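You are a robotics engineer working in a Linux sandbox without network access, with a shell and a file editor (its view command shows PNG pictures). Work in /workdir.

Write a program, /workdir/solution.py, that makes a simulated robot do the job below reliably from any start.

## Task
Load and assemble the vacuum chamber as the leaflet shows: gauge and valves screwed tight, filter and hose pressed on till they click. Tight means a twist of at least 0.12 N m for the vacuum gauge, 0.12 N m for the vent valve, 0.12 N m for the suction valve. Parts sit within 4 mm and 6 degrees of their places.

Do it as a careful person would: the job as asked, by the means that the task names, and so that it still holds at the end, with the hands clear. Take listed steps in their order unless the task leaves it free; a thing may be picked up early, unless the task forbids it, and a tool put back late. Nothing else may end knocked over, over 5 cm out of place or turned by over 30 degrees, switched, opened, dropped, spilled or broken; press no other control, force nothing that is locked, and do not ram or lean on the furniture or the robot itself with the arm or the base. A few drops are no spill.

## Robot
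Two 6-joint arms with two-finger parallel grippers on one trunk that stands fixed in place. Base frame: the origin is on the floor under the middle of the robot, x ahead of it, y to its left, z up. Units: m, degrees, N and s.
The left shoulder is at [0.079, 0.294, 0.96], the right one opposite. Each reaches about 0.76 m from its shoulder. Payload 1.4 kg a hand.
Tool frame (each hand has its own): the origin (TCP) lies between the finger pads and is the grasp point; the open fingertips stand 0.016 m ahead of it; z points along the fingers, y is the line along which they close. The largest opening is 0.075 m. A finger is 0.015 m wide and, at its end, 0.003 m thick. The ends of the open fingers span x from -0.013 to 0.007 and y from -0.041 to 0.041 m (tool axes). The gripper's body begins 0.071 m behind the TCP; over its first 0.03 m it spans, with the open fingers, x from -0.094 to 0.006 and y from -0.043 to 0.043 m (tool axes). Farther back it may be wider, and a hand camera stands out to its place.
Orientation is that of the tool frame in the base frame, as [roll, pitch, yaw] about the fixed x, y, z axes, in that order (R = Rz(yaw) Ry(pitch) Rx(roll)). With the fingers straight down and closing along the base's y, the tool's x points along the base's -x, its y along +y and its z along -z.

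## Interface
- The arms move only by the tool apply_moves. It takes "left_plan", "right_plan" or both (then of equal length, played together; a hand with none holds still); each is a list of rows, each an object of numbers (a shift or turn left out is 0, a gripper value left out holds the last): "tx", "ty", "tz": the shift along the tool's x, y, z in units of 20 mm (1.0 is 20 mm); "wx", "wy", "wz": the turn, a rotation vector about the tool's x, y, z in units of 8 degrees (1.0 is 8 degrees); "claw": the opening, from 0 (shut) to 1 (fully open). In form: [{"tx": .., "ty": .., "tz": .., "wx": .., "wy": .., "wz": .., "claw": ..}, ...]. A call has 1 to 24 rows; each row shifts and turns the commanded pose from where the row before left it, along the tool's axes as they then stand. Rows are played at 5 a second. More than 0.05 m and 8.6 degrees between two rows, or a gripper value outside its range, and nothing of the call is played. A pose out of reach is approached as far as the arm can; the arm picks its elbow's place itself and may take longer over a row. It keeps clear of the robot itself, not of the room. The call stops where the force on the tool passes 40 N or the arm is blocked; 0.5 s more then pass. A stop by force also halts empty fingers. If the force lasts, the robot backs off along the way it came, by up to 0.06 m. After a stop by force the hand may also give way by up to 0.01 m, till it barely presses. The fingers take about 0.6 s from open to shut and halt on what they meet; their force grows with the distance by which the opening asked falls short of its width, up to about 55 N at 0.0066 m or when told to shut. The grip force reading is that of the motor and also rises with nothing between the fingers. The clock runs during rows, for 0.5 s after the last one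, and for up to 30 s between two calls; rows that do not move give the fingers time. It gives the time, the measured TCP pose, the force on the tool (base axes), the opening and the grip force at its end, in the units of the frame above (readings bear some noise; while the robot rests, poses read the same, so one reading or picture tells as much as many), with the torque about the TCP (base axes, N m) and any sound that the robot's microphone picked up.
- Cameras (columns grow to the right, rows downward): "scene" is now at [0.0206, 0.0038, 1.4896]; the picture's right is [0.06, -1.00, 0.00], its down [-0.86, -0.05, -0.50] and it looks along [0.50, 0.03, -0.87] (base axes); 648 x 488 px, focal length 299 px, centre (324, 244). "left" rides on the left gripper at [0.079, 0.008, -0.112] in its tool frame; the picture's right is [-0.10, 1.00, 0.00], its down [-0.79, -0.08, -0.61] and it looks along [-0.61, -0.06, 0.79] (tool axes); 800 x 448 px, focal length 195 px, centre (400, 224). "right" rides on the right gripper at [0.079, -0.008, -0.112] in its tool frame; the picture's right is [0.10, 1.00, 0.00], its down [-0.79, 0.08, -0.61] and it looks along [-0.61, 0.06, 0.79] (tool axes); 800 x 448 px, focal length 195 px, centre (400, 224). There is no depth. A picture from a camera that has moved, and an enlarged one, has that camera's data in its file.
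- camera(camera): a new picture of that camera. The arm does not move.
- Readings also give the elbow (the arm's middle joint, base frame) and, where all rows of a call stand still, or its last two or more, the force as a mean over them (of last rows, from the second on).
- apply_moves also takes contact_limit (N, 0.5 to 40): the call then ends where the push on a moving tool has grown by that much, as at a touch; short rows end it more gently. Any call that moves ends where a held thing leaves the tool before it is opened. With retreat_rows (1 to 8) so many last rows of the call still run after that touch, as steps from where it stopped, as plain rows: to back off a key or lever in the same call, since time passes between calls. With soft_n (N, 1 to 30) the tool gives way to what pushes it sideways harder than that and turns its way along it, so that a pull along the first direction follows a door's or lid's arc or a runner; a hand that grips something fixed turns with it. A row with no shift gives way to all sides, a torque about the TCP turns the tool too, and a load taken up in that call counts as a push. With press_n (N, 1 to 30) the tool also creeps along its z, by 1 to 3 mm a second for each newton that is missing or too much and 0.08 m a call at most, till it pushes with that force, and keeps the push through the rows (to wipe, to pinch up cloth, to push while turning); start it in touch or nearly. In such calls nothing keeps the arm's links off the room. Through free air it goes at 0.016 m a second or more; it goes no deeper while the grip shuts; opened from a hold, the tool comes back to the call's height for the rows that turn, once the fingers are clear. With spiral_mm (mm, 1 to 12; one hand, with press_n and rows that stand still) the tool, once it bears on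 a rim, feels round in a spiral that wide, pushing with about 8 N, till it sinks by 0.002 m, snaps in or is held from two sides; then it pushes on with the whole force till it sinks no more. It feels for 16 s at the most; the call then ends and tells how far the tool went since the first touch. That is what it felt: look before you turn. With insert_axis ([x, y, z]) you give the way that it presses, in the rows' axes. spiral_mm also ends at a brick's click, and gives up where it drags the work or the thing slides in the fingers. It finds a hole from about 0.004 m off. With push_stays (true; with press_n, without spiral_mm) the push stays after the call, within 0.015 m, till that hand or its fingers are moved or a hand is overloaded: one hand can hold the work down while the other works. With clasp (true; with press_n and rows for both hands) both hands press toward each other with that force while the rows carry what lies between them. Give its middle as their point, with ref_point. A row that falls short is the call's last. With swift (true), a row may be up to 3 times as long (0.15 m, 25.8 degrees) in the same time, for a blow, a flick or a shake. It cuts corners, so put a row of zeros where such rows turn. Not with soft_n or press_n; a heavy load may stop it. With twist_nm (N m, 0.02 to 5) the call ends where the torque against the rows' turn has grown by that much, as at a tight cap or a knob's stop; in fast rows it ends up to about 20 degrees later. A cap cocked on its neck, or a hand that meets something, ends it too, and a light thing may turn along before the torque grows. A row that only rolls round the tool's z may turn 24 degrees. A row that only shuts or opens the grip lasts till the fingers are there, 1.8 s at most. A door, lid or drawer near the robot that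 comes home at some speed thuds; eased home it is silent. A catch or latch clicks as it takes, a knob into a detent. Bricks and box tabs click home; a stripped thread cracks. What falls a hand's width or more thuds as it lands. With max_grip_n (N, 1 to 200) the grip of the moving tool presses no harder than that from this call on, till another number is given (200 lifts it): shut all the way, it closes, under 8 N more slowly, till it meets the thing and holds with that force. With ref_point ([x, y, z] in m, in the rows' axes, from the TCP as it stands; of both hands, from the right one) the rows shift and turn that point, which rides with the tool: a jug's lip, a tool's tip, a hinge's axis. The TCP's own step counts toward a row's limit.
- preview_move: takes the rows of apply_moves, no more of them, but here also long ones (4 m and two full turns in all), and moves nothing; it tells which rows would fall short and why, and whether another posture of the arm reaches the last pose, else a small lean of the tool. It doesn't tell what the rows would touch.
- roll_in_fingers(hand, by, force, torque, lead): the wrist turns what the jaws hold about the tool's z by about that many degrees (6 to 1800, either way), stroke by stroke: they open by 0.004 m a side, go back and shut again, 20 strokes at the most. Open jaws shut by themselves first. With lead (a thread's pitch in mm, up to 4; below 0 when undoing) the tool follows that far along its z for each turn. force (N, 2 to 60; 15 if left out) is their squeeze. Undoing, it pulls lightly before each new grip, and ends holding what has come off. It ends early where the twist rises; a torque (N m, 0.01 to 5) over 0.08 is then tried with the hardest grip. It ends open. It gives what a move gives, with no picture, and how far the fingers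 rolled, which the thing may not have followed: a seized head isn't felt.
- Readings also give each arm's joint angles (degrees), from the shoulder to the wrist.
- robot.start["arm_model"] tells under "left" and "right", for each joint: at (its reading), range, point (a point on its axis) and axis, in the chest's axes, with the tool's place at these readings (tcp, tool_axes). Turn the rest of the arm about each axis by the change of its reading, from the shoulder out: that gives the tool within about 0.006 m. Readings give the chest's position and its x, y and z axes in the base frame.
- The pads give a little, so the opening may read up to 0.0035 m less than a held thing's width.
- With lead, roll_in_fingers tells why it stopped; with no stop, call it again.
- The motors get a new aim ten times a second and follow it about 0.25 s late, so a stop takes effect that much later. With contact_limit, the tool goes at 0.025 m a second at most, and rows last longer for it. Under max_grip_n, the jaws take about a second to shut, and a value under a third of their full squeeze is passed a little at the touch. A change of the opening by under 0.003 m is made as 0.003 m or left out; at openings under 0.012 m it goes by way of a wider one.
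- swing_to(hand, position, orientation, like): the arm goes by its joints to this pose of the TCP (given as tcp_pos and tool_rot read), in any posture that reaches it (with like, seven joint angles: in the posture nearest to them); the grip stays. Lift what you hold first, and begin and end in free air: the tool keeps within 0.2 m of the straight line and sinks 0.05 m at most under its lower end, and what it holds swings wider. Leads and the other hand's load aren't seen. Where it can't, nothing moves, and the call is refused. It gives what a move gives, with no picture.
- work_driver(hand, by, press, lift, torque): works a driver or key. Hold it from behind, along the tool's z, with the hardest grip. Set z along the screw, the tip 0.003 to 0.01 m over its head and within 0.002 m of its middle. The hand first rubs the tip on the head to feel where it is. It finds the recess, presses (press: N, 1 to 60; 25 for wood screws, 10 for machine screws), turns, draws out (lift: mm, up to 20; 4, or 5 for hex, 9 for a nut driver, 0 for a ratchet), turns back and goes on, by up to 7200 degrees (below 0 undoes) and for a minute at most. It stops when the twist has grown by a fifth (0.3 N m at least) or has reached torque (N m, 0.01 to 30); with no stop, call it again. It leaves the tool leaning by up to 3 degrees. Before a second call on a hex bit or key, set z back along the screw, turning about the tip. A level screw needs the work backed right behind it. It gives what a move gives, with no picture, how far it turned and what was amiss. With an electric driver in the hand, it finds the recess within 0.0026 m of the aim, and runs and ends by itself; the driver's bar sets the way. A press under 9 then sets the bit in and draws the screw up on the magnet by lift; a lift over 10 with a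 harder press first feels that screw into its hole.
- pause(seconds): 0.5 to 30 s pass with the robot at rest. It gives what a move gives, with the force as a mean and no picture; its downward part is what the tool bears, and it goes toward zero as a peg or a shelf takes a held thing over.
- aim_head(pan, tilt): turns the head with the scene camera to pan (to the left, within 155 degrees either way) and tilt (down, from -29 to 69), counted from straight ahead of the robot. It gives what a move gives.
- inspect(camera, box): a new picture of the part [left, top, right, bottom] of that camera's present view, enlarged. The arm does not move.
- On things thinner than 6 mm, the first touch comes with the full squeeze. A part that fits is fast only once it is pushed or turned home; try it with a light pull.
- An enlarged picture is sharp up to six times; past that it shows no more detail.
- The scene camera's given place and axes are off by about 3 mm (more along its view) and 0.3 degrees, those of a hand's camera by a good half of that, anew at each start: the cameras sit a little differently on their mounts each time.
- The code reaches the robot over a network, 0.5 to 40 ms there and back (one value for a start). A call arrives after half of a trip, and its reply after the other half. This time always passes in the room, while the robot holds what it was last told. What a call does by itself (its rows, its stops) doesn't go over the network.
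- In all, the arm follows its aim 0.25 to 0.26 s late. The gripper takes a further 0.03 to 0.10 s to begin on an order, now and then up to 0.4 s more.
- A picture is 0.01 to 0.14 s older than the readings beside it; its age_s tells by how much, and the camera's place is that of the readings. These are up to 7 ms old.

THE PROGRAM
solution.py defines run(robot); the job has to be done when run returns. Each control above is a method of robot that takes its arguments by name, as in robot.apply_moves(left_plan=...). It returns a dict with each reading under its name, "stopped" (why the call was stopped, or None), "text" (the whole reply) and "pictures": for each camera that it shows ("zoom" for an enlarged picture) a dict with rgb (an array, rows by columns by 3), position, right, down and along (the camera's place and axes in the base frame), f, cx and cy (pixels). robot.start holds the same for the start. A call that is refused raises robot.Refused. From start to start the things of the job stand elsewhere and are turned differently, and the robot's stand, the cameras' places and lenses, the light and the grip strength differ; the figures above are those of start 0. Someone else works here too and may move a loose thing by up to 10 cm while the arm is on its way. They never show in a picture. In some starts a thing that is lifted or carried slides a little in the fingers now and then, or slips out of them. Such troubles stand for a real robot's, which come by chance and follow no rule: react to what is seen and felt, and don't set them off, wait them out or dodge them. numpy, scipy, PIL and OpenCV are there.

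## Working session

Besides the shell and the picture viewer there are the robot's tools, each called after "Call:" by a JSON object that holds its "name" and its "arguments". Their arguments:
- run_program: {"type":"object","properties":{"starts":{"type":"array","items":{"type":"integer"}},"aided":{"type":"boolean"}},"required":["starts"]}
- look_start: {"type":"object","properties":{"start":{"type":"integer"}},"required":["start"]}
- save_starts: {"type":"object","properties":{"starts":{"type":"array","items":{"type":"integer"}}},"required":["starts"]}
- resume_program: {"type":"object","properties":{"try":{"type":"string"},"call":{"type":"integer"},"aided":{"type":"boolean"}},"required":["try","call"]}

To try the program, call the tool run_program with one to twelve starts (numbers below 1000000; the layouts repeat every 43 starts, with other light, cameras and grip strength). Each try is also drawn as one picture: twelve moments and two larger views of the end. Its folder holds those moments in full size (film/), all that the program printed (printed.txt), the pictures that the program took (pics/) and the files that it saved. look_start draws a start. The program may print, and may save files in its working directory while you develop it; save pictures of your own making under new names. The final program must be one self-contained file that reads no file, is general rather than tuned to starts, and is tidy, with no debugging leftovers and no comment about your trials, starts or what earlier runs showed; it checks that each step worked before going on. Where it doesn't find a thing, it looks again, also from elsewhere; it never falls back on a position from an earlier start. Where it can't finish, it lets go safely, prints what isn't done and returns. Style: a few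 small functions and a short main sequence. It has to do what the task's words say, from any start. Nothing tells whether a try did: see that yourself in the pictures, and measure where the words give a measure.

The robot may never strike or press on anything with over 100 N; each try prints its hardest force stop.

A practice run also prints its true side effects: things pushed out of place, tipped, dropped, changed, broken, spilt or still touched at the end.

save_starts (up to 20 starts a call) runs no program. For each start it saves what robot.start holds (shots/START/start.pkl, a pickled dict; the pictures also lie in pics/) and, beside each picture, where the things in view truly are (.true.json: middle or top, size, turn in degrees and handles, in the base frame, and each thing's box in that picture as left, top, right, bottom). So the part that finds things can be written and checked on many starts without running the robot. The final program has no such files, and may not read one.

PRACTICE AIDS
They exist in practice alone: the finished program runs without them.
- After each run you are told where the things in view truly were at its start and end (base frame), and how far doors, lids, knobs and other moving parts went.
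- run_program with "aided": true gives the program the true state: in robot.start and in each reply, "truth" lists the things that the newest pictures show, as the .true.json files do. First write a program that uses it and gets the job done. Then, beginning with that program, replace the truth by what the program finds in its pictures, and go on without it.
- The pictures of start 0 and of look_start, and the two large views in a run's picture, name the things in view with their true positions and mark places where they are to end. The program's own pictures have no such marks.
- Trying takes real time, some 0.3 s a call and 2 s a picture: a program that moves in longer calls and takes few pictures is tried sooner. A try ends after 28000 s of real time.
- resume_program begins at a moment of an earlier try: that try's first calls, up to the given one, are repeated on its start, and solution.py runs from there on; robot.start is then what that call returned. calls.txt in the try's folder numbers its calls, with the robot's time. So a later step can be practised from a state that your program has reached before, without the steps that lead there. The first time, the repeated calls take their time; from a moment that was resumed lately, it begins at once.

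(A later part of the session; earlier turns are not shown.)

```bash
cd /workdir && cat src/a_base.py src/e_parts.py src/f_arm.py
```

```text
"""Loads and assembles the vacuum chamber as its leaflet shows."""
import math
import re
from contextlib import suppress
from copy import copy
from functools import lru_cache
from itertools import accumulate, product, takewhile

import cv2
import numpy as np
from scipy import ndimage
from scipy.optimize import least_squares
from scipy.spatial import ConvexHull, Delaunay, KDTree
from scipy.spatial.transform import Rotation

UP = np.array([0.0, 0.0, 1.0])
SIDE = {'left': 1.0, 'right': -1.0}


class Trouble(Exception):
    """A step did not work."""


class OutOfReach(Trouble):
    """No hand can take a part as it lies."""


# ---------------------------------------------------------------- geometry

def unit(v):
    v = np.asarray(v, float)
    return v / (np.linalg.norm(v, axis=-1, keepdims=True) + 1e-12)


def length(v):
    return math.hypot(*v)


def flat(v):
    return np.array([v[0], v[1], 0.0])


def heading(degrees):
    return np.array([np.cos(np.radians(degrees)), np.sin(np.radians(degrees)), 0.0])


def bearing(v):
    return float(np.degrees(np.arctan2(v[1], v[0])))


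def wrap(degrees, period=360.0):
    return (degrees + period / 2) % period - period / 2


def angle(a, b):
    return float(np.degrees(np.arccos(np.clip(unit(a) @ unit(b), -1, 1))))


def rot(vector):
    return cv2.Rodrigues(np.array(vector, float))[0]


def turn(axis, degrees):
    return rot(np.multiply(axis, np.radians(degrees) / math.hypot(*axis)))


def rotvec(R):
    return Rotation.from_matrix(R).as_rotvec()


def align(a, b):
    """The shortest turn that takes direction a to direction b."""
    axis = np.cross(unit(a), unit(b))
    return turn(axis if length(axis) > 1e-9 else np.cross(a, [0.6, 0.8, 0.1]), angle(a, b))


def frame(R=None, p=(0, 0, 0)):
    T = np.eye(4)
    T[:3, :3] = np.eye(3) if R is None else R
    T[:3, 3] = p
    return T


def inv(T):
    return frame(T[:3, :3].T, -T[:3, :3].T @ T[:3, 3])


def carry(T, points):
    return np.asarray(points) @ T[:3, :3].T + T[:3, 3]


def shifted(T, by):
    return frame(T[:3, :3], T[:3, 3] + by)


def spun(T, degrees):
    """The pose T turned about its own z."""
    return T @ frame(turn(UP, degrees))


def yawed(T, degrees):
    """The pose T turned about the vertical through it."""
    return frame(turn(UP, degrees) @ T[:3, :3], T[:3, 3])


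def upright(T, point):
    """The pose T, stood upright by the shortest turn, at this point."""
    return frame(align(T[:3, 2], UP) @ T[:3, :3], point)


def at(x, y, z=0.0):
    return frame(p=np.array([x, y, z]) / 1000)


def blend(A, B, t):
    return frame(A[:3, :3] @ rot(t * rotvec(A[:3, :3].T @ B[:3, :3])), A[:3, 3] + t * (B[:3, 3] - A[:3, 3]))


def gap(A, B):
    """Distance (m) and angle (degrees) between two poses."""
    return length(A[:3, 3] - B[:3, 3]), np.degrees(length(rotvec(A[:3, :3].T @ B[:3, :3])))


def between(poses, metres, degrees):
    """These poses, with so many put in that no step is longer than given."""
    filled = poses[:1]
    for a, b in zip(poses, poses[1:]):
        n = max(1, int(np.ceil((np.array(gap(a, b)) / (metres, degrees)).max())))
        filled += [blend(a, b, k / n) for k in range(1, n + 1)]
    return filled


def tool_down(p, yaw=0.0, pitch=0.0):
    """Fingers down; at yaw 0 the hand camera is toward the robot, and pitch lowers it."""
    return frame(turn(UP, yaw) @ turn([0, 1, 0], 180 - pitch), p)


# ---------------------------------------------------------------- kinematics

JOINT_AXES = np.array([[0, 0, 1], [0, 1, 0], [0, 1, 0], [0, 1, 0], [-1, 0, 0], [0, 0, -1]], float)
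JOINT_POINTS = np.array([[0, 0, -0.0409], [0.02, 0, 0], [0.02, 0, 0.264], [0.265, 0, 0.324],
                         [0.265, 0, 0.25], [0.265, 0, 0.2147]])
JOINT_ZERO = np.array([0, 0, 90, 90, 90, 0.0])
JOINT_RANGE = np.array([[-148, 148], [-88, 118], [24, 175], [-88, 88], [2, 178], [-118, 118.0]])
TWISTS = np.array([np.r_[np.c_[np.cross(np.eye(3), axis), np.cross(point, axis)], np.zeros((1, 4))] for axis, point in zip(JOINT_AXES, JOINT_POINTS)])
TOOL_AT_ZERO = tool_down([0.221, 0, 0.0837])
WRIST_IN_TOOL = np.array([-0.044, 0.0, -0.1663])


def shoulder(hand):
    return np.array([0.06, 0.3 * SIDE[hand], 0.96])


def mirrored(hand, q):
    """Joint angles as the right arm counts them."""
    return np.array([-q[0], q[1], q[2], q[3], 180 - q[4], -q[5]]) if hand == 'left' else np.array(q, float)


def chain(hand, q):
    """Tool pose, joint points and joint axes at the angles q (counted as for the right arm)."""
    angles = np.radians(q - JOINT_ZERO)[:, None, None]
    steps = np.eye(4) + np.sin(angles) * TWISTS + (1 - np.cos(angles)) * (TWISTS @ TWISTS)
    links = np.array(list(accumulate(steps, np.matmul, initial=frame(p=shoulder(hand)))))[1:]
    points, axes = (np.einsum('kij,kj->ki', links[:, :3, :3], x) for x in (JOINT_POINTS, JOINT_AXES))
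    return links[-1] @ TOOL_AT_ZERO, points + links[:, :3, 3], axes


def leverage(hand, q, point=(0, 0, 0)):
    """The torque on each joint of a newton of weight at this point of the tool."""
    T, points, axes = chain(hand, q)
    levers = carry(T, point) - points
    return levers[:, 0] * axes[:, 1] - levers[:, 1] * axes[:, 0]


def solve_arm(hand, T):
    """Joint angles for a tool pose, or None if it is too far."""
    wrist = carry(T, WRIST_IN_TOOL) - shoulder(hand)
    swing = bearing(wrist)
    R = turn(UP, -swing) @ T[:3, :3]
    z = R[:, 2]
    pitch = np.arctan2(-z[0], -z[2])
    side = -np.degrees(np.arcsin(np.clip(z[1], -1, 1)))
    rest = (turn([0, 1, 0], np.degrees(pitch)) @ turn([-1, 0, 0], side)).T @ R @ turn([0, 1, 0], 180)
    x, h = np.hypot(*wrist[:2]) - 0.02 + 0.074 * np.sin(pitch), wrist[2] + 0.074 * np.cos(pitch)
    upper, fore, reach = 0.264, np.hypot(0.245, 0.06), np.hypot(x, h)
    if not abs(upper - fore) + 0.01 < reach < upper + fore - 0.002:
        return None
    lift = np.degrees(np.arctan2(x, h) - np.arccos((upper ** 2 + reach ** 2 - fore ** 2) / (2 * upper * reach)))
    elbow = np.degrees(np.arccos((reach ** 2 - upper ** 2 - fore ** 2) / (2 * upper * fore)) + np.arctan2(0.06, 0.245))
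    return np.array([swing, lift, elbow, np.degrees(pitch) - lift - elbow + 180, 90 + side, -bearing(rest[:, 0])])


def joint_room(q):
    """Degrees that the tightest joint has left; the wrist bends less far when the elbow is stretched."""
    return -99.0 if q is None else float(min(np.minimum(q - JOINT_RANGE[:, 0], JOINT_RANGE[:, 1] - q).min(), 77 + q[2] / 8 - q[3]))
# ---------------------------------------------------------------- the parts (measures in millimetres, z up from the foot)

TABLE = 0.74
PORTS = {'black': (0, 56, 3.6), 'blue': (-48.5, -28, 5.3), 'red': (48.5, -28, 4.3)}
STUDS = {'gauge': 'black', 'suction valve': 'blue', 'coupler': 'blue', 'vent valve': 'red', 'filter': 'red'}
SIDEWAYS = frame(turn([0, 1, 0], 90))
LEVEL = range(-30, 41, 10)
ANY_PITCH = range(-180, 180, 10)
PROPPED = (25, 45, 135, 155)


class Part(Body):
    """A thing on the bench.

    marks: patches to find it by, each (colour, height, inner radius, outer radius, how far from its middle)
    holds: where to pinch it, each (distance from the axis, height, width)
    rests: the tilts at which it may lie; spins: the turns about its axis that can be told apart
    hover: the heights over its place to which it is brought, and at which it is lined up
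    spare: a piece that the fingers must keep off; base: the part that it has been mounted on
    swivel: the turn to the left that helps it down onto its place
    score: how well it fitted the picture in which it was last seen (0 to 1); sharp: how much of its outline was last seen in the hand
    """

    def __init__(self, name, solids, marks, holds=(), squeeze=45, rests=(0,), spins=(0,), hover=(30, 8), spare=None, swivel=30):
        super().__init__(None, solids)
        self.name, self.marks, self.holds, self.squeeze, self.hover = name, marks, holds, squeeze, np.array(hover) / 1000
        self.rests, self.spins, self.spare, self.base, self.origin = rests, spins, spare, None, None
        self.score, self.sharp, self.turned, self.clicked = 0, 0, 0, False
        self.level, self.colours = rests == (0,), sorted({solid.colour for solid in solids} - {'grey'})
        self.swivel = 0 if self.level else swivel
        self.skin = np.vstack([solid.skin(0.015) for solid in solids])

    def pinched(self, pose, width):
        """Whether fingers at this pose in the part's frame would shut on the piece that has to be spared."""
        return self.spare is not None and self.spare.distance(carry(pose, gripper(round(width))[1])).min() < 0.002

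    def absorb(self, fitting):
        """Makes a fitting that is fast on this part a piece of it."""
        self.shape(self.solids + [solid.moved(inv(self.T) @ fitting.T) for solid in fitting.solids])
        fitting.T, fitting.base = None, self


def valve(name, colour, nipple):
    solids = [hexagon('brass', 0, 10.6, 20), Round(colour, (10.6, 15.5), 10.3), hexagon('brass', 15.5, 41.9, 21.15, 30, 0.95), Round('grey', (41.9, 51.6), nipple),
              Round('grey', (51.6, 54), (nipple, nipple - 1.35)), box(colour, (11.6, 14.2), (-4.2, 4.2), (17.5, 37.2))]
    return Part(name, solids, [('brass', 12, 0, 11, 12)], [(0, z, 24) for z in (30, 22, 37, 8)], rests=(91, 0, 65, 115), spins=range(0, 360, 15))


def cup(name):
    solids = [Round('grey', (1.4, 6), 18.8), Round('grey', (6, 57), (18.3, 22), (17, 20.9)), Round('grey', (57, 57.8), 23.25, 20.9),
              Round('white', (57.8, 58), 23.25, 20.9), Round('purple', (40.3, 40.4), 19.7)]
    return Part(name, solids, [('purple', 40, 0, 17, 12)], [(0, 50, 43), (0, 56, 45), (0, 61, 46), (0, 65, 46)], squeeze=10, hover=(95, 18))


def kit():
    pot = [Round('grey', (5.5, 6), 80), Round('grey', (6, 83.8), 80, 76.9), Round('grey', (83.8, 85), (80, 78.5), 76.9)]
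    carrier = [Round('green', (1.5, 3.8), 75.1), Round('green', (3.8, 65.8), 7.7), Round('green', (65.8, 68), (7.7, 6))]
    carrier += [Round('green', (3.8, 13), 22, 20.2, at(x, 0)) for x in (-42.1, 42.1)]
    gasket = [Round('red', (0, 10.5), 86.6, 82), Round('red', (10.5, 14), 86.6, 73.9), Round('red', (14, 15), 86.6, (73.9, 74.7))]
    lid = [Round('grey', (6, 17), (85.8, 85.3)), Round('black', (17, 39.5), 12), Round('black', (39.5, 41), (12, 10.8))]
    for colour, (x, y, stud) in PORTS.items():
        lid += [Round(colour, (17, 20.7), 14.8, place=at(x, y)), Round('brass', (20.7, 27.8), stud, place=at(x, y))]
    gauge = [hexagon('brass', 0, 10.6, 20), hexagon('brass', 10.6, 19.2, 16.3), Round('brass', (19.2, 30.6), 6.8), Round('black', (30.6, 46.6), 24),
             Round('black', (46.6, 48.1), (24, 22.25)), Round('white', (48.1, 48.4), 22.25)]
    air_filter = [Round('black', (0, 12.8), 8.8, bore=3.8), Round('tan', (12.8, 29.5), 8.75), Round('tan', (29.5, 33.9), (8.75, 6.1))]
    barb = at(0, 0, 21.5) @ SIDEWAYS
    coupler = [Round('grey', (0, 13.2), 11, bore=4.8), Round('blue', (13.2, 29.5), 11), Round('blue', (29.5, 32.7), (11, 9)),
               Round('brass', (10, 17), 3.8, place=barb), Round('blue', (17, 26), 3.9, place=barb)]
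    holder = [box('wood', (-135, 135), (-30, 30), (0, 15))]
    pump = [Round('blue', (-74, 18), 44, place=at(0, 0, 58) @ SIDEWAYS), box('grey', (18, 70), (-38, 38), (10, 100)),
            box('black', (-62, 74), (-45, 45), (0, 10)), box('black', (-55, 50), (-7, 7), (122, 137))]
    leaflet = [box('white', (-210, 210), (0, 4), (0, 297)).moved(frame(turn([1, 0, 0], -27)))]
    return [Part('carrier', carrier, [('green', 4, 0, 70, 15)], [(0, 57, 15.4)], squeeze=55, spins=range(0, 180, 6), hover=(105, 87)),
            Part('gasket', gasket, [('red', 12, 73, 88, 12)], [(80, 19.5, 13)], squeeze=25, hover=(50, 16)),
            Part('pump', pump, [('blue', 70, 0, 38, 60)], spins=range(0, 360, 10)),
            Part('leaflet', leaflet, [('white', 80, 0, 80, 200)], spins=range(-130, -49, 4)), cup('first cup'), cup('second cup'),
            Part('lid', lid, [('blue', 20, 6, 15, 70), ('red', 20, 6, 15, 70)], [(0, 29, 25)], squeeze=55, spins=range(0, 360, 6), hover=(45, 12)),
            Part('pot', pot, [('edge', 85, 76, 82, 0)], [(78.5, 85, 3)], spins=(-90,)),
            Part('holder', holder, [('wood', 15, 0, 28, 130)], spins=range(0, 180, 3)),
            Part('gauge', gauge, [('white', 48, 0, 20, 14), ('brass', 15, 0, 9, 26), ('black', 20, 0, 20, 20)], [(0, 38, 48)],
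                 rests=(68, 0, 180, 153), spins=range(0, 60, 15)),
            valve('suction valve', 'blue', 4.7), valve('vent valve', 'red', 3.65),
            Part('filter', air_filter, [('tan', 9, 0, 9, 10), ('black', 9, 0, 7, 16)], [(0, z, 17.6) for z in (20, 15, 25, 7)], rests=(92, 0, 65, 115),
                 hover=(37, 20)),
            Part('coupler', coupler, [('blue', 12, 0, 10, 12)], [(0, z, 22) for z in (22, 10, 6.5, 4)], rests=(90, 0), spins=range(0, 360, 15),
                 hover=(37, 20), spare=Round('blue', (10, 45), 4.5, place=barb), swivel=10)]
# ---------------------------------------------------------------- the arms

FINGER = [[(6, 0, 16), (6, 3, 16), (-8, 0, 16), (-8, 3, 16), (6, 0, -40), (6, 17, -40), (-67, 0, -40), (-67, 17, -40)],
          [(6, 0, -40), (6, 17, -40), (-67, 0, -40), (-67, 17, -40), (-96, 0, -53), (-96, 22, -53),
           (6, 0, -64), (6, 24, -64), (-96, 0, -64), (-96, 24, -64)]]
FINGERTIP = np.array([(6, 0, 16), (-8, 0, 16)]) / 1000
PALM = [box('black', (-94, 6), (-45, 45), (-101, -60)), box('black', (-78, -10), (-34, 34), (-170, -101)),
        box('black', (58, 98), (-26, 26), (-140, -96)), box('black', (-10, 70), (-18, 18), (-155, -125))]
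LINK_RADIUS = 0.045
SAG = np.array([0, 0, 2.0, 4.8, 5.3, 0])
FRICTION = np.array([0.2, 0.72, 0.5, 0.35, 0.35, 0.28])
WIGGLE = np.array([1, 1, -1, 1, 1, 1])
STIFFNESS = np.array([55, 50, 50, 11, 7, 7])
HOME = np.array([0, 30, 80, 70, 90, 0.0])
ERROR_SPREAD = np.r_[0.6, 0.6, 0.6, 4, 4, 4, [0.005] * 3, np.diag(spread(0.25, 0.25, 1.5, 2))]


@lru_cache(None)
def gripper(opening):
    """Solids of the hand at this opening (mm), and points on them."""
    fingers = [Solid('black', (np.array(piece) + [0, opening / 2, 0]) * [1, side, 1] / 1000) for side in (1, -1) for piece in FINGER]
    spacings = [0.006, 0.012, 0.006, 0.012] + [0.018] * len(PALM)
    return fingers + PALM, np.vstack([solid.skin(s) for solid, s in zip(fingers + PALM, spacings)])


def sag(hand, q):
    """Degrees by which the hand's weight bends each joint."""
    return SAG * leverage(hand, q, (-0.03, 0, -0.11))


class Arm:
    """One arm. Its poses are true ones: the readings, corrected by the errors that its camera has shown."""

    def __init__(self, robot, hand):
        self.robot, self.hand, self.load, self.held = robot, hand, None, None
        self.note(robot.start)
        self.aim, self.lag = self.read, np.zeros(6)
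        self.wide = Picture.of(robot.start['pictures'][hand])
        self.mount = inv(self.read) @ self.wide.camera.T
        self.set_errors(np.zeros(15))

    def note(self, reply):
        get = lambda name: reply[f'{self.hand}_{name}']
        self.read = frame(Rotation.from_euler('xyz', get('tool_rot'), degrees=True).as_matrix(), get('tcp_pos'))
        self.q = mirrored(self.hand, np.delete(get('joint angles'), 2))
        self.width, self.reply = get('width'), reply
        if self.load and re.search('heard:.*(snap|click)', reply['text']):
            self.load.clicked = True

    def set_errors(self, errors):
        """Offsets of the six joints, a shift of the whole arm, and a twist of the camera on its mount."""
        self.errors, self.offsets = errors, errors[:6]
        self.shift = errors[6:9] + (chain(self.hand, HOME)[0] - chain(self.hand, HOME + errors[:6])[0])[:3, 3]
        self.eye = self.mount @ frame(rot(errors[9:12]), errors[12:])

    def pose(self, q):
        return shifted(chain(self.hand, q + self.offsets + sag(self.hand, q))[0], self.shift)

    def posture(self, T):
        """The joint readings that put the tool truly at T, or None."""
        q = solve_arm(self.hand, shifted(T, -self.shift))
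        return None if q is None else q - self.offsets - sag(self.hand, q)

    def corrected(self, q, read):
        return self.pose(q) @ inv(chain(self.hand, q)[0]) @ read

    @property
    def tool(self):
        return self.corrected(self.q, self.read)

    def bodies(self):
        """The hand and the links, as they block a camera's view."""
        joints = chain(self.hand, self.q)[1]
        links = [Body(frame(align(UP, b - a), a), [Round('white', (-40, 1000 * length(b - a) + 30), 1000 * LINK_RADIUS)])
                 for a, b in zip(joints[1:4], joints[2:5])]
        return [Body(self.tool, gripper(round(self.width * 1000))[0]), *links]

    def look(self, points=None):
        """A picture of the hand's camera, enlarged on these points if any are given."""
        self.wide.camera.T = self.tool @ self.eye
        if points is None:
            picture = Picture.of(self.robot.camera(camera=self.hand)['pictures'][self.hand])
        else:
            picture = Picture.of(self.robot.inspect(camera=self.hand, box=self.wide.box_around(points))['pictures']['zoom'])
        picture.camera = Body(self.wide.camera.T)
        return picture

    def play(self, aims, opening=None, **options):
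        """Takes the aim through these poses (as they are read); tells why it was stopped, if it was."""
        poses = between([self.aim, *aims], 0.045, 8.3)
        claw = {} if opening is None else {'claw': float(np.clip(opening / 0.075, 0, 1))}
        for k in range(0, len(poses) - 1, 24):
            part = poses[k:k + 25]
            moves = [inv(a) @ b for a, b in zip(part, part[1:])]
            values = [np.r_[m[:3, 3] / 0.02, np.degrees(rotvec(m[:3, :3])) / 8].round(5).tolist() for m in moves]
            rows = [dict(zip(('tx', 'ty', 'tz', 'wx', 'wy', 'wz'), v), **claw) for v in values]
            self.note(self.robot.apply_moves(**{self.hand + '_plan': rows}, **options))
            stopped = self.reply['stopped'] or ('out of reach' if 'out of reach' in self.reply['text'] else None)
            if stopped:
                return self.recover(stopped)
            self.aim = part[-1]

    def recover(self, stopped):
        """Makes the pose at which the arm was stopped its aim."""
        position, orientation, joints = ([float(x) for x in self.reply[f'{self.hand}_{name}']] for name in ('tcp_pos', 'tool_rot', 'joint angles'))
        self.aim = self.read
        with suppress(self.robot.Refused):
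            self.note(self.robot.swing_to(hand=self.hand, position=position, orientation=orientation, like=joints))
        if 'left the tool' in stopped and self.load and not self.load.clicked:
            lost, self.load = self.load, None
            raise Trouble(f'the {lost.name} has slipped out of the fingers')
        return stopped

    def aim_for(self, q, drive=0.0, press=0.0):
        """The aim that brings the joints to q against their friction, driven this way, and bears down with press (N)."""
        give = np.degrees(press * leverage(self.hand, q) / STIFFNESS)
        return chain(self.hand, np.clip(q + self.lag + drive * FRICTION + give, *JOINT_RANGE.T))[0]

    def aims_along(self, poses, press=0.0):
        postures = [self.posture(T) for T in poses]
        if any(q is None for q in postures) or min(map(joint_room, postures)) < min(0, joint_room(postures[0])) - 2:
            raise Trouble(f'a pose is out of the {self.hand} arm\'s reach')
        steps = np.diff(postures, axis=0)
        return [self.aim_for(q, np.tanh(20 * step / (np.abs(step).max() + 1e-6)), press) for q, step in zip(postures[1:], steps)]

    def line(self, goal, step=0.015, press=0.0, **options):
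        """Goes straight to the true pose goal."""
        return self.play(self.aims_along(between([self.tool, goal], step, 7), press), **options)

    def raised(self, T, height):
        """The pose T raised by that height, or by as much of it as the arm can."""
        return next((top for top in (shifted(T, share * height * UP) for share in (1, 0.8, 0.6, 0.4, 0.2)) if joint_room(self.posture(top)) > 1), T)

    def rise(self, height):
        return self.line(self.raised(self.tool, height), 0.01)

    def learn_lag(self, goal, share):
        if (reached := self.posture(self.tool)) is not None:
            self.lag = np.clip(self.lag + share * (self.posture(goal) - reached), -5, 5)

    def nudge_to(self, goal):
        """Makes good a small miss."""
        for _ in range(3):
            if gap(self.tool, goal)[0] > 0.0015:
                self.line(goal, 0.002)
                self.learn_lag(goal, 0.5)

    def creep(self, goal, tolerance=0.001, point=(0, 0, 0)):
        """Comes down onto the goal again and again, learning the joints' lag, till this point of the tool is in its place."""
        top = self.raised(goal, 0.015)
        for k in range(6):
            down = self.aims_along(between([top, goal], 0.003, 7))
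            wiggle = [self.aim_for(self.posture(top), size * (-1) ** n * WIGGLE) for n, size in enumerate(np.linspace(3, 0.6, 8))]
            if self.play([self.aim_for(self.posture(top)), *wiggle, *down]):
                raise Trouble(f'the {self.hand} hand was stopped')
            miss = carry(self.tool, point) - carry(goal, point)
            if length(miss * [1, 1, 0.4]) < tolerance * (1 + 0.15 * k):
                return
            self.learn_lag(goal, 0.6 if k else 1)

    def relax(self):
        self.play([self.aim_for(self.q)])

    def grip(self, opening, squeeze=200):
        self.play([self.aim] * 2, opening, max_grip_n=squeeze)
```

```bash
cd /workdir && cat src/g_plan.py src/h_find.py
```

```text
# ---------------------------------------------------------------- the workplace, and ways through it

HOVER = 0.04
PARKED = np.array([65, 0, 100, 65, 90, 0.0])


class Bench:
    """The robot, and what it knows of its workplace."""

    def __init__(self, robot):
        self.robot, self.hose, self.spots, self.area, self.misses = robot, Cloud([]), [], None, []
        self.arms = [Arm(robot, hand) for hand in SIDE]
        self.parts = {part.name: part for part in kit()}
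        self.table = Body(frame(p=TABLE * UP), [box('grey', (150, 1000), (-900, 900), (-100, 0))])
        self.trunk = Body(np.eye(4), [box('grey', (-300, 171), (-425, 425), (850, 900)), box('black', (-100, 50), (-60, 60), (900, 1500))])

    def known(self, *without):
        return [part for part in self.parts.values() if part.T is not None and part not in without]

    def obstacles(self, *without):
        return [body for body in (self.trunk, self.table, self.hose, *self.known()) if body not in without]

    def blockers(self, *without):
        return [*self.known(*without), *(body for arm in self.arms for body in arm.bodies())]

    def chamber(self):
        """The pot and what has been put in and on it."""
        return [part for part in self.known() if part.base or part.name == 'pot']

    def shift_chamber(self, shift):
        for part in self.chamber():
            part.T = shifted(part.T, shift)


def clearance(points, radii, obstacles, least=0.04):
    """The least gap between these balls and the obstacles, if it is under least."""
    radii = np.broadcast_to(radii, len(points))
    for body in obstacles:
        away = points - body.middle
        near = np.einsum('ij,ij->i', away, away) < (body.radius + least + radii) ** 2
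        if near.any():
            least = min(least, (body.distance(points[near]) - radii[near]).min())
    return least


def arm_balls(arm, q, T, opening):
    """Balls that stand for the forearm, the wrist and the hand; the fingertips may come nearer to things than the rest."""
    joints, points = chain(arm.hand, q)[1], gripper(round(opening * 1000))[1]
    links = np.vstack([np.linspace(joints[2], joints[3], 7), np.linspace(joints[3], joints[4], 3)])
    radii = np.interp(points[:, 2], [-0.1, -0.04, 0.01], [0.008, 0.003, -0.002])
    return np.vstack([links, carry(T, points)]), np.r_[np.full(len(links), LINK_RADIUS), radii]


def strain(arm, T, height=0.03):
    """How near the arm comes to its limits at the pose T and that high over it; infinite if it can't get there."""
    if T[2, 2] > -0.3 or T[2, 0] < -0.8 or abs(T[2, 1]) > 0.3 or joint_room(q := arm.posture(T)) < 3:
        return np.inf
    over = arm.posture(shifted(T, height * UP))
    room = min(joint_room(q), joint_room(over))
    return np.inf if room < 3 or q[2] < 31 else max(0, 1 - room / 15) + max(0, 0.7 - over[2] / 60) + (angle(T[:3, 2], -UP) / 70) ** 2 + 2 * abs(T[2, 1])


def crowding(arm, T, opening, obstacles, room=-90):
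    """How near the arm comes to things at the pose T; infinite if it would touch them, or a joint has less room. A hand with a load is judged mildly."""
    q = arm.posture(T)
    free = 0 if joint_room(q) < room else clearance(*arm_balls(arm, q, T, opening), obstacles, 0.008)
    return np.inf if free < (0.0005 if arm.load else 0.0025) else 1 - free / 0.008


class Grasp:
    """A way to hold a part: the tool's pose in the part's frame, and how wide the fingers come and go."""

    def __init__(self, arm, part, pose, width, opening, cost):
        self.arm, self.part, self.pose, self.width, self.opening, self.cost = arm, part, pose, width, opening, cost


def pinches(part):
    """Poses of the tool in the part's frame, each with the width that it pinches and a cost. Dear are those across its ends, and those that show the coupler end on."""
    level = bearing(part.T[2, :3]) if abs(part.axis[2]) < 0.98 else 0
    for spin in range(0, 360, 15):
        around = spun(np.eye(4), level + spin)
        for pitch, (k, (out, height, width)) in product(LEVEL if part.level else ANY_PITCH, enumerate(part.holds)):
            end_on = part.spare is not None and -55 < pitch < -15
            yield around @ tool_down([0, out / 1000, height / 1000], 0, pitch), width, 0.2 * k + 0.6 * end_on
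        for roll in () if part.level else (90, -90):
            yield spun(around @ tool_down(part.pivot[2] * UP, 0, 90), roll), 2000 * part.pivot[2], 0.5


def grasps(bench, part):
    """The ways to take a part as it lies, the best first; those that a hand is close to already are preferred."""
    found, obstacles = [], bench.obstacles(part)
    lowest = part.hull[:, 2].min()
    resting = shifted(part.T, UP * (TABLE - lowest if lowest < TABLE + 0.005 else 0))
    for (deep, width, worse), arm in product(pinches(part), bench.arms):
        T = resting @ deep
        effort = worse + strain(arm, T) + 0.5 * (not hovers(arm, T)) + missed_before(bench, T) if T[2, 2] < -0.55 else np.inf
        for back, extra in product((0, 4, 7, 9, 10.5, 12), (24, 13, 7)) if effort < np.inf else ():
            pose, opening = deep @ at(0, 0, -back), min(width + extra, 75) / 1000
            if carry(resting @ pose, FINGERTIP)[:, 2].min() < TABLE + 0.0007 or part.pinched(pose, width):
                continue
            cost = effort + back / 10 + 8 / extra + crowding(arm, resting @ pose, opening, obstacles)
            if cost < np.inf and clearance(*arm_balls(arm, arm.posture(T), part.T @ pose, opening), [part]) > 0.002:
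                found.append(Grasp(arm, part, pose, width / 1000, opening, cost))
                break
    return sorted(found, key=lambda grasp: grasp.cost)


def snatches(bench, part, point):
    """Rough grasps that get this point, on the part or on its hose, between the fingertips; the best first."""
    found, obstacles = [], bench.obstacles(part, bench.hose)
    for yaw, pitch, roll, arm in product(range(0, 360, 10), range(-40, 51, 10), (0, 11, -11), bench.arms):
        T = tool_down(point, yaw, pitch) @ frame(turn([1, 0, 0], roll))
        T = shifted(T, T[:3, 2] * (TABLE + 0.001 + abs(roll) / 4000 - carry(T, FINGERTIP)[:, 2].min()) / T[2, 2])
        if (cost := strain(arm, T) + abs(pitch) / 60) < np.inf and crowding(arm, T, 0.032, obstacles) < np.inf:
            opening = next((o for o in (0.032, 0.042, 0.054, 0.068) if crowding(arm, T, o, [part, bench.hose]) < 0.5), None)
            if opening and (cost := cost + 40 * opening + crowding(arm, T, opening, obstacles) + missed_before(bench, T)) < np.inf:
                found.append(Grasp(arm, part, inv(part.T) @ T, opening - 0.009, opening, cost))
    return sorted(found, key=lambda grasp: grasp.cost)[:40]


def missed_before(bench, T):
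    return 2 * sum(length(T[:3, 3] - miss[:3, 3]) < 0.02 and abs(T[:3, 1] @ miss[:3, 1]) > 0.9 for miss in bench.misses)


def hovers(arm, T):
    """Whether the tool is over the pose T."""
    return gap(arm.tool, T)[1] < 16 and length(flat(arm.tool[:3, 3] - T[:3, 3])) < 0.035


def best_move(bench, options, goals):
    """The grasp and the goal (one of these poses of the part, each with a cost) that go best together, or None."""
    best, least, goals = None, np.inf, sorted(goals, key=lambda pair: pair[1])
    ups = np.reshape([goal[2, :3] for goal, _ in goals], (-1, 3))
    for grasp in options:
        obstacles, leans = bench.obstacles(grasp.part), ups @ grasp.pose[:3, :3]
        for k in np.flatnonzero((np.abs(leans[:, 1]) < 0.2) & (leans[:, 2] < -0.3)):
            goal, cost = goals[k][0], grasp.cost + goals[k][1]
            if cost < least and (cost := cost + strain(grasp.arm, goal @ grasp.pose, grasp.part.hover[0])) < least:
                cost += crowding(grasp.arm, goal @ grasp.pose, grasp.width + 0.009, obstacles)
                if cost < least and grasp.part.swivel and goal[2, 3] > TABLE + 0.08:
                    cost += min(1.5, crowding(grasp.arm, yawed(goal, grasp.part.swivel) @ grasp.pose, grasp.width, obstacles, 3) / 2)
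                best, least = ((grasp, goal), cost) if cost < least else (best, least)
    return best


def free_spots(bench, part, near):
    """Spots on the bench with room for the part, each with a cost that grows with its distance from a point. The hose stays on its side of the pot."""
    spots, divide = [], bench.parts['pot'].p[1]
    side = np.sign((bench.hose.points[:, 1] - divide).sum()) * (part.spare is not None)
    for spot in [flat(part.p) + TABLE * UP] * part.level + list(bench.spots):
        room = clearance(carry(frame(p=spot), part.skin), 0, bench.obstacles(part, bench.table), 0.06)
        if room > (0.006 if part.level else 0.03) and side * (spot[1] - divide) > -0.03 and all(length(spot - other) > 0.05 for other, _ in spots):
            spots.append((spot, 30 * (0.06 - room) + 3 * length(spot - near)))
    return spots


def stopovers(bench, part, goals):
    """Poses on the bench, each with a cost, from which a part is easier to bring to one of the goals."""
    obstacles, (_, height, width), poses = bench.obstacles(part), part.holds[0], []

    def effort(arm, point, yaw, pitch):
        T = tool_down(point, yaw, pitch)
        return min(20, (cost := strain(arm, T)) + (cost < np.inf and crowding(arm, T, (width + 15) / 1000, obstacles)))

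    last = {(arm, pitch): min(effort(arm, goals[0][0][:3, 3] + height / 1000 * UP, yaw, pitch) for yaw in range(0, 360, 15))
            for arm in bench.arms for pitch in (25, -50)}
    for spot, cost in free_spots(bench, part, goals[0][0][:3, 3]):
        standing = min(last[arm, 25] + effort(arm, spot + height / 1000 * UP, bearing(spot - shoulder(arm.hand)), 25) for arm in bench.arms)
        for spin in range(0, 360, 15):
            T = frame(turn(UP, spin), spot)
            poses.append((T, cost + standing + (min(gap(T, goal)[1] for goal, _ in goals) / 40 if len(goals) < 3 else 0)))
        for yaw in () if part.level else range(0, 360, 20):
            lying = min(last[arm, -50] + effort(arm, spot + 0.016 * UP, yaw, 40) + abs(wrap(yaw - bearing(spot - shoulder(arm.hand)))) / 90 for arm in bench.arms)
            for tilt, spin in product(range(part.rests[0], 107, 12), (75, 90, 105, 255, 270, 285) if part.spare else range(0, 360, 15)):
                poses.append((lying_at(part, spot, turn(UP, yaw + 180) @ turn([0, 1, 0], tilt) @ turn(UP, spin)), cost + lying + tilt / 10))
    return poses


def lying_at(part, spot, R):
    return frame(R, flat(spot - R @ part.pivot) + (TABLE + 0.002 - (part.corners @ R[2]).min()) * UP)


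def by_stopover(bench, part, options, goals):
    """The best move to a stopover; if possible to one from which a goal is reached in one more."""
    def without(T):
        """The poses unlike T; those that only stand or lie like it are made dearer."""
        return [(other, cost + 0.4 * (abs(other[2, 2] - T[2, 2]) < 0.5)) for other, cost in poses
                if length(other[:3, 3] - T[:3, 3]) > 0.04 or other[:3, 2] @ T[:3, 2] < 0.7 or (part.level and other[:3, 0] @ T[:3, 0] < 0.9)]

    poses, first, here = stopovers(bench, part, goals), None, part.T
    poses = without(here)
    for _ in range(7):
        if (move := best_move(bench, options[:60], poses)) is None:
            break
        first, T = first or move, move[1]
        settled = T[:3, :3] if T[2, 2] > 0.9 else turn(np.cross(UP, T[:3, 2]), part.rests[0] - angle(T[:3, 2], UP)) @ T[:3, :3]
        part.T = lying_at(part, carry(T, part.pivot), settled)
        onward, part.T = best_move(bench, [grasp for grasp in grasps(bench, part) if grasp.cost < 3.3], goals), here
        if onward:
            return move
        poses = without(T)
    return first


def best_stroke(bench, part, axis):
    """The arm that takes a fitting farthest clockwise round this point in one go, its tool's first pose, and the turn."""
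    obstacles, (_, height, width), best = bench.obstacles(part), part.holds[0], (0, None, [])
    for arm, pitch in product(bench.arms, range(0, 56, 5)):
        front, run = bearing(axis - shoulder(arm.hand)), []
        for yaw in range(130, -131, -5):
            T = tool_down(axis + height / 1000 * UP, front + yaw, pitch)
            free = joint_room(q := arm.posture(T)) > 5 and q[2] > 38 and crowding(arm, T, (width + 20) / 1000, obstacles) < 0.3
            run = run + [T] if free else []
            worth = min(5 * len(run), 185) - 1.5 * pitch + 90
            if len(run) > 6 and worth > best[0]:
                best = worth, arm, run
    if not best[1]:
        raise Trouble(f'no arm can turn the {part.name}')
    _, arm, run = best
    return arm, run[max(0, len(run) - 37) // 2], min(180, 5 * len(run) - 5)


def lifted(arm, T, height, lean):
    """A posture with the tool at that height, drawn in and leaning out (by no more than lean) as far as that needs."""
    outward = unit(flat(T[:3, 3] - shoulder(arm.hand)))
    for k in range(25):
        R = turn(np.cross(outward, UP), min(2.5 * k, lean)) @ T[:3, :3]
        q = arm.posture(frame(R, flat(T[:3, 3]) + height * UP - outward * k * (0.006 if lean < 90 else 0.002)))
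        if joint_room(q) > 1.5:
            return q


def route(arm, stations, lean):
    """Postures, a row apart, on the way through these; a load leans by no more than so many degrees."""
    path = []
    for a, b in zip(stations, stations[1:]):
        distance, degrees = gap(arm.pose(a), arm.pose(b))
        n = int(max(distance / 0.036, degrees / 7.5, np.abs(b - a).max() / 7.5)) + 1
        path += list(np.linspace(a, b, n + 1)[1:])
    for k, T in enumerate(map(arm.pose, path[:-1]) if lean < 90 else ()):
        if (over := angle(axis := (T @ arm.held)[:3, 2], UP) - lean) > 0:
            path[k] = arm.posture(frame(turn(np.cross(axis, UP), over) @ T[:3, :3], T[:3, 3]))
    return path if min(map(joint_room, path)) > min(0.5, joint_room(stations[0]) - 1) else None


def way_free(arm, q, opening, obstacles):
    T = arm.pose(q)
    points, radii = arm_balls(arm, q, T, opening)
    if arm.load:
        points, radii = np.vstack([points, carry(T @ arm.held, arm.load.skin)]), np.r_[radii, np.zeros(len(arm.load.skin))]
    return clearance(points, radii, obstacles)


def travel(bench, arm, goal, opening=None):
    """Takes the tool to the goal, over whatever stands in the way."""
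    start, end = arm.posture(arm.tool), arm.posture(goal)
    if start is None or joint_room(end) < 0.5:
        raise Trouble(f'a pose is out of the {arm.hand} arm\'s reach')
    obstacles, wide = bench.obstacles(arm.load), max(arm.width, opening or 0)
    ends = [(arm.pose(q)[:3, 3], way_free(arm, q, wide, obstacles)) for q in (start, end)]
    best, shortfall = None, np.inf
    leans, top = (5, 15, 28) if arm.load and arm.load.level else [90], max(p[2] for p, _ in ends)
    for lean, ahead, rise in product(leans, (0, 0.29), (None, 0, 0.03, 0.06, 0.09, 0.12, 0.16, 0.2)):
        over = [lifted(arm, shifted(T, [max(0, ahead - T[0, 3]), 0, 0]), top + rise, lean) for T in (arm.tool, goal) if rise is not None]
        path = None if any(q is None for q in over) else route(arm, [start, *over, end], lean)
< truncated lines 266-362 >
...iddle, pitch, 30), square(middle, pitch, 30 + slack)
    shown = part.level or in_view(picture, wider[::2, ::2], centre, blockers).repeat(2, 0).repeat(2, 1)[:-1, :-1]
    like = {colour: np.where(shown, seen, np.float32(0.25)) for colour, seen in likeness(picture, wider, part.colours).items()}
    best, strict = (-np.inf, None), part.level and part.holds
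    for R in turns:
        masks = (trace if len(turns) == 1 else paint)(picture, part, frame(R, centre - R @ part.pivot), grid)
        areas = [(cv2.matchTemplate(like[c], mask, cv2.TM_CCORR), mask.sum() + 1e-3) for c, mask in masks.items()]
        _, score, _, place = cv2.minMaxLoc(sum(n ** 0.3 * np.log(0.05 + np.abs(met) / n) if strict else met - 0.25 * n for met, n in areas))
        if score > best[0]:
            best = score, frame(R, picture.on_level(middle + pitch * (np.array(place) - slack), centre[2]) - R @ part.pivot)
    return best[1]


def colour_share(picture, part, blockers):
    """How well the part's colours are seen where they should be (0 to 1); small patches count nearly as much as large ones."""
    picture = picture.reduced(part.middle, 60 / part.radius)
    grid = square(picture.project(part.middle), part.radius / 30 * picture.scale(part.middle), 36)
    like, shown = likeness(picture, grid, part.colours), in_view(picture, grid, part.middle, blockers)
    masks = {c: (mask > 0) & shown for c, mask in trace(picture, part, part.T, grid).items()}
    shares = [(np.log(0.05 + like[c][mask].mean()), mask.sum() ** 0.3) for c, mask in masks.items() if mask.sum() > 12]
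    return float(np.exp(sum(s * w for s, w in shares) / sum(w for _, w in shares))) if shares else 0.7 * (not masks)


def resting_turns(part, tilts):
    """The orientations in which a part may lie, at these tilts."""
    if part.level:
        return [turn(UP, spin) for spin in part.spins]
    return [turn(UP, yaw) @ turn([0, 1, 0], tilt) @ turn(UP, spin)
            for tilt in tilts for yaw in (range(0, 360, 15) if tilt % 180 else [0]) for spin in part.spins[::6]]


def spin_to_fit(picture, part, blockers=(), within=180):
    """Turns a part about its axis to where its edges agree best with the picture."""
    start, small = part.T, picture.reduced(part.middle, 60 / part.radius)

    def score(spin):
        part.T = spun(start, spin)
        outline = Outline(small, part, blockers)
        return (outline.agreement() - 0.3) * outline.weight.sum()
    spins = wrap(np.array(part.spins), len(part.spins) * part.spins.step)
    part.T = spun(start, max(spins[np.abs(spins) <= within], key=score))


def put_down(picture, part, floor, supports):
    """Slides a part along the line of sight to the lowest place over the floor where it is clear of the supports."""
    sight = part.middle - picture.camera.p
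    part.T = shifted(part.T, sight / sight[2] * (floor - (part.p[2] if part.level else part.hull[:, 2].min())))
    while not part.level and clearance(carry(part.T, part.skin), 0, supports, 0) < -0.003:
        part.T = shifted(part.T, sight / sight[2] * 0.002)


def doubt_of(part, sideways=5, height=3):
    return spread(12 if not part.level else 0.5 if part.p[2] < TABLE + 0.04 else 6, 12 if len(part.spins) > 1 or not part.level else 0, sideways, height)


def settle(picture, part, blockers, reach, within=180):
    """Fits a part that is no more than reach (mm) off to the picture; tells how well it fits (0 to 1)."""
    fit(picture, part, doubt_of(part, max(reach, 5)), blockers, (reach, reach / 2))
    if part.holds and len(part.spins) > 1 and within:
        spin_to_fit(picture, part, blockers, within)
    fit(picture, part, doubt_of(part, 3, 2), blockers, (2, 1, 0.5) if picture.scale(part.middle) > 3000 else (2, 1))
    return (agreement(picture, part, blockers) * colour_share(picture, part, blockers)) ** 0.5


def try_at(picture, part, point, reach, floor, blockers, tilts):
    """Seeks a part, however it is turned, near this point; tells how well it fits."""
    centre = flat(point) + (floor + part.pivot[2]) * UP if part.level else picture.on_level(picture.project(point), floor + 0.014)
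    turns = resting_turns(part, tilts)
    part.T = match(picture, part, centre, turns, reach, blockers) if part.colours else frame(turns[0], centre - part.pivot)
    return settle(picture, part, blockers, max(3, 60 * part.radius)) if colour_share(picture, part, blockers) > 0.15 else 0.0


def overlap(picture, part, other):
    """Whether a sighting of a part is only the other part seen again."""
    if part.level:
        sight = unit(part.middle - picture.camera.p)
        return length(np.cross(sight, other.middle - picture.camera.p)) < 0.5 * max(part.radius, other.radius)
    return unblocked(picture, carry(part.T, part.skin), [other]).mean() < 0.35


def locate(picture, parts, others, floor=TABLE):
    """Seeks parts that lie at this height, apart from the others; the clearest sightings count first."""
    found = []
    for part in parts:
        for mark in part.marks:
            for point in patches(picture, mark, floor, others)[:4 if part.level else 10]:
                found.append((try_at(picture, part, point, mark[4] / 1000, floor, others, part.rests), part, part.T))
        part.T, part.score = None, 0
    for score, part, T in sorted(found, key=lambda sighting: -sighting[0]):
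        if part.T is None and score > 0.25:
            part.T, part.score = T, score
            if any(overlap(picture, part, other) for other in others + parts if other is not part and other.T is not None):
                part.T, part.score = None, 0


def scan(robot, name, camera=None):
    """A sharp picture of the bench, put together from enlarged pieces of a camera's view."""
    wide = Picture.of(robot.camera(camera=name)['pictures'][name])
    wide.camera = camera or wide.camera
    size, rgb = wide.size // 4, cv2.resize(wide.rgb, None, fx=4, fy=4, interpolation=cv2.INTER_LINEAR)
    pixels = wide.project([(x, y, TABLE) for x in np.arange(0.18, 0.75, 0.04) for y in np.arange(-0.56, 0.66, 0.04)])
    for left, top in (np.unique(pixels[wide.inside(pixels)] // size, axis=0) * size).astype(int).tolist():
        right, bottom = (size + (left, top)).tolist()
        piece = robot.inspect(camera=name, box=[left, top, right, bottom])['pictures']['zoom']['rgb']
        window = rgb[4 * top:4 * bottom, 4 * left:4 * right]
        window[:] = cv2.convertScaleAbs(cv2.resize(piece, window.shape[1::-1]), alpha=np.median(window) / max(np.median(piece), 1))
    bottom = int(np.clip(pixels[:, 1].max() + 30, 30, wide.size[1]))
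    return Picture(rgb[:4 * bottom], 4 * wide.f, 4 * wide.centre + 1.5, wide.camera)


def perches(part):
    """The heights in and on the chamber at which a part may have been left."""
    return [TABLE + height / 1000 for height in PERCHES.get(part.name, [100])]


def search(bench, picture, parts, heights=(TABLE,)):
    """Seeks these parts in a picture; each keeps its clearest sighting."""
    for floor, group in product(heights, [[part] for part in parts if part.level] + [[part for part in parts if not part.level]]):
        supports = [part for part in [bench.parts['holder'], *bench.chamber() * (floor > TABLE)] if part.T is not None and part not in group]
        former = [(part.score, part.T) for part in group]
        locate(picture, group, bench.known(*supports, *group), floor)
        for part, (score, T) in zip(group, former):
            if part.score > max(score, CLEAR * (floor > TABLE)):
                put_down(picture, part, floor, supports)
            else:
                part.score, part.T = score, T


def off_its_seat(picture, lid):
    """Whether the lid, as it has just been seen, lies beside the gasket's middle; or, if it has not been seen there, on the bench."""
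    if lid.score <= CLEAR:
        locate(picture, [lid], [])
        return lid.score > CLEAR
    fits, gasket = [], Body(None, lid.base.solids)
    for gasket.T in (lid.base.T, frame(p=lid.p - 0.0085 * UP)):
        fit(picture, gasket, spread(0.3, 0, 5, 1), [], (6, 3, 1.5))
        fits.append((agreement(picture, gasket), length(flat(gasket.p - lid.p))))
    return max(fits)[1] > 0.007


def follow_chamber(bench, picture):
    """Finds the chamber again, with all that is in and on it."""
    chamber, lid = bench.chamber(), bench.parts['lid']
    guide = next(bench.parts[name] for name in ('lid', 'gasket', 'pot') if bench.parts[name] in chamber)
    before, score = guide.T, guide.score
    locate(picture, [guide], [], before[2, 3])
    if guide is lid and off_its_seat(picture, lid):
        lid.base = None
        return
    shift = flat(guide.p - before[:3, 3]) if guide.score > CLEAR else np.zeros(3)
    guide.T, guide.score = before, score
    bench.shift_chamber(shift * (length(shift) > 0.005))
    for part in [part for part in chamber if part.level and len(part.spins) > 1][-1:] if length(shift) > 0.015 else ():
        before = part.T
        spin_to_fit(picture, part, chamber, 60)
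        for other in chamber:
            other.T = other.T if other is part else part.T @ inv(before) @ other.T


def find_hose(bench, picture):
    """Notes where the hose runs, apart from its end at the coupler."""
    points, like = plan_view(picture, TABLE + 0.008, 'blue')
    blue = like > 0.3
    points = points[ndimage.binary_opening(blue, np.ones((2, 2))) & ~ndimage.binary_dilation(ndimage.binary_opening(blue, np.ones((9, 9))), iterations=5)]
    points = points[unblocked(picture, points, [part for part in bench.known() if 'blue' in part.colours or part.name == 'leaflet'])]
    for part in bench.known():
        if 'blue' in part.colours and not part.level:
            points = points[np.linalg.norm(points - part.middle, axis=1) > 0.04]
    bench.hose = Cloud(points)


def front_of(picture, pot):
    """The bearing of the pot's label, if that is toward the robot, else of the robot."""
    bearings = np.arange(110, 250, 0.5)
    wall = np.array([[pot.p + 0.08 * heading(b) + z * UP for b in bearings] for z in np.arange(0.03, 0.056, 0.002)])
    yellow = ((picture.sample(picture.project(wall)) - picture.cast)[..., 2] > 0.3).mean(0)
    label = np.convolve(np.minimum(yellow, 0.5) - 0.25, np.ones(101), 'same')
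    return bearings[label.argmax()] if label.max() > 12 else 180


def find_room(bench, picture):
    """Notes bare spots on the bench, among the things."""
    points, like = plan_view(picture, TABLE, 'edge')
    bare = ndimage.maximum_filter(ndimage.uniform_filter(like, 4), 31) < 0.45
    places = [part.middle[:2] for part in bench.known() if part.score > CLEAR or part.level] + ([] if bench.area is None else list(bench.area.points))
    if len(places) < 4:
        raise Trouble('the parts are not seen')
    bench.area, spots = Delaunay(places), points[::18, ::18][bare[::18, ::18]]
    bench.spots = spots[(bench.area.find_simplex(spots[:, None, :2] + ring_points(0.02, 0, 4)[:, :2]) >= 0).all(1)]


def survey(bench):
    """Finds everything anew with the head's camera."""
    with suppress(Trouble):
        park(bench)
    picture, pot = scan(bench.robot, 'scene'), bench.parts['pot']
    for part in bench.known(*bench.chamber()):
        part.T, part.score = None, 0
    if pot.T is not None:
        follow_chamber(bench, picture)
    search(bench, picture, [part for part in bench.parts.values() if part.T is None and part.base is None])
    for part in bench.parts.values():
        if part.holds and not part.base and part.score < CLEAR:
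            search(bench, picture, [part], perches(part))
    if bench.chamber() == [pot]:
        pot.T = frame(turn(UP, front_of(picture, pot) + 90), pot.p)
    find_hose(bench, picture)
    find_room(bench, picture)
    return picture


def look_from(bench, arm, x, y):
    """A sharp picture of the bench from the camera of a hand, taken over this place."""
    park(bench, *(other for other in bench.arms if other is not arm))
    travel(bench, arm, tool_down([x, y * SIDE[arm.hand], TABLE + 0.23], 0, 20 + 150 * max(0, x - 0.45)))
    return scan(bench.robot, arm.hand, Body(arm.tool @ arm.eye))


def look_for(bench, part):
    """Seeks a part that has not been seen clearly, from nearer and from other sides, on the bench and on the chamber."""
    for (x, y), arm in product(((0.58, 0.2), (0.42, 0.42), (0.36, 0.12)), bench.arms):
        if part.score > CLEAR or part.base:
            break
        with suppress(Trouble):
            search(bench, look_from(bench, arm, x, y), [part], [TABLE, *perches(part)])
    if part.T is None:
        raise Trouble(f'the {part.name} is nowhere to be seen')
    part.score = max(part.score, CLEAR + 0.01)


def wrist_guess(arm, picture, parts, blockers):
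    """Offsets of the wrist's joints that bring the parts' outlines near to the picture's edges."""
    outlines = [Outline(picture, part, blockers) for part in parts]
    points, normals, contrast = [np.vstack(x)[::3] for x in zip(*((o.points(), o.normals(), unit(o.contrast)) for o in outlines))]
    coarse = picture.reduced(points.mean(0), picture.scale(points.mean(0)) / 3)

    def score(offsets):
        arm.set_errors(np.r_[0, 0, 0, offsets, np.zeros(9)])
        picture.camera.T = arm.tool @ arm.eye
        pixels = coarse.project(points)[None]
        return np.tanh(3 * ((coarse.sample(pixels + 0.6 * normals) - coarse.sample(pixels - 0.6 * normals))[0] * contrast).sum(1)).sum()
    score(max(product(np.arange(-6, 6.1, 1.2), repeat=3), key=score))


def calibrate(bench, arm):
    """Learns the arm's errors from how its camera sees the large parts."""
    parts, sightings, side = [part for part in bench.known() if part.level and part.holds], [], -SIDE[arm.hand]

    def misfit(errors):
        arm.set_errors(errors * ERROR_SPREAD)
        misses = [errors]
        for q, read, points, seen in sightings:
            local = carry(inv(arm.corrected(q, read) @ arm.eye), points)
            misses.append(np.cross(local, unit(seen)).ravel() / 0.001 * (6 / len(points)) ** 0.5)
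        return np.concatenate(misses)

    for x, y, yaw, pitch in ((0.42, 0.14, 25, 15), (0.42, 0.1, 95, 5), (0.45, 0.08, 35, 40), (0.42, 0.16, -50, 5)):
        travel(bench, arm, tool_down([x, -side * y, TABLE + 0.18], side * yaw, pitch))
        picture, hand = arm.look(), arm.bodies()[:1]
        if not sightings:
            wrist_guess(arm, picture, parts, [*hand, *parts])
        fit(picture, picture.camera, spread(1, 1, 5, 5), hand, (10, 5, 2.5), parts)
        outlines = [o for o in (Outline(picture, part, [*hand, *parts]) for part in parts) if o.agreement() > 0.4]
        if len(outlines) > 1:
            points = np.vstack([o.points()[::8] for o in outlines])
            sightings.append((arm.q, arm.read, points, carry(inv(picture.camera.T), points)))
            misfit(least_squares(misfit, arm.errors / ERROR_SPREAD, diff_step=1e-3, x_scale=1.0).x)
    if len(sightings) < 2:
        raise Trouble(f'the {arm.hand} camera does not see the parts')
    park(bench, arm)
```

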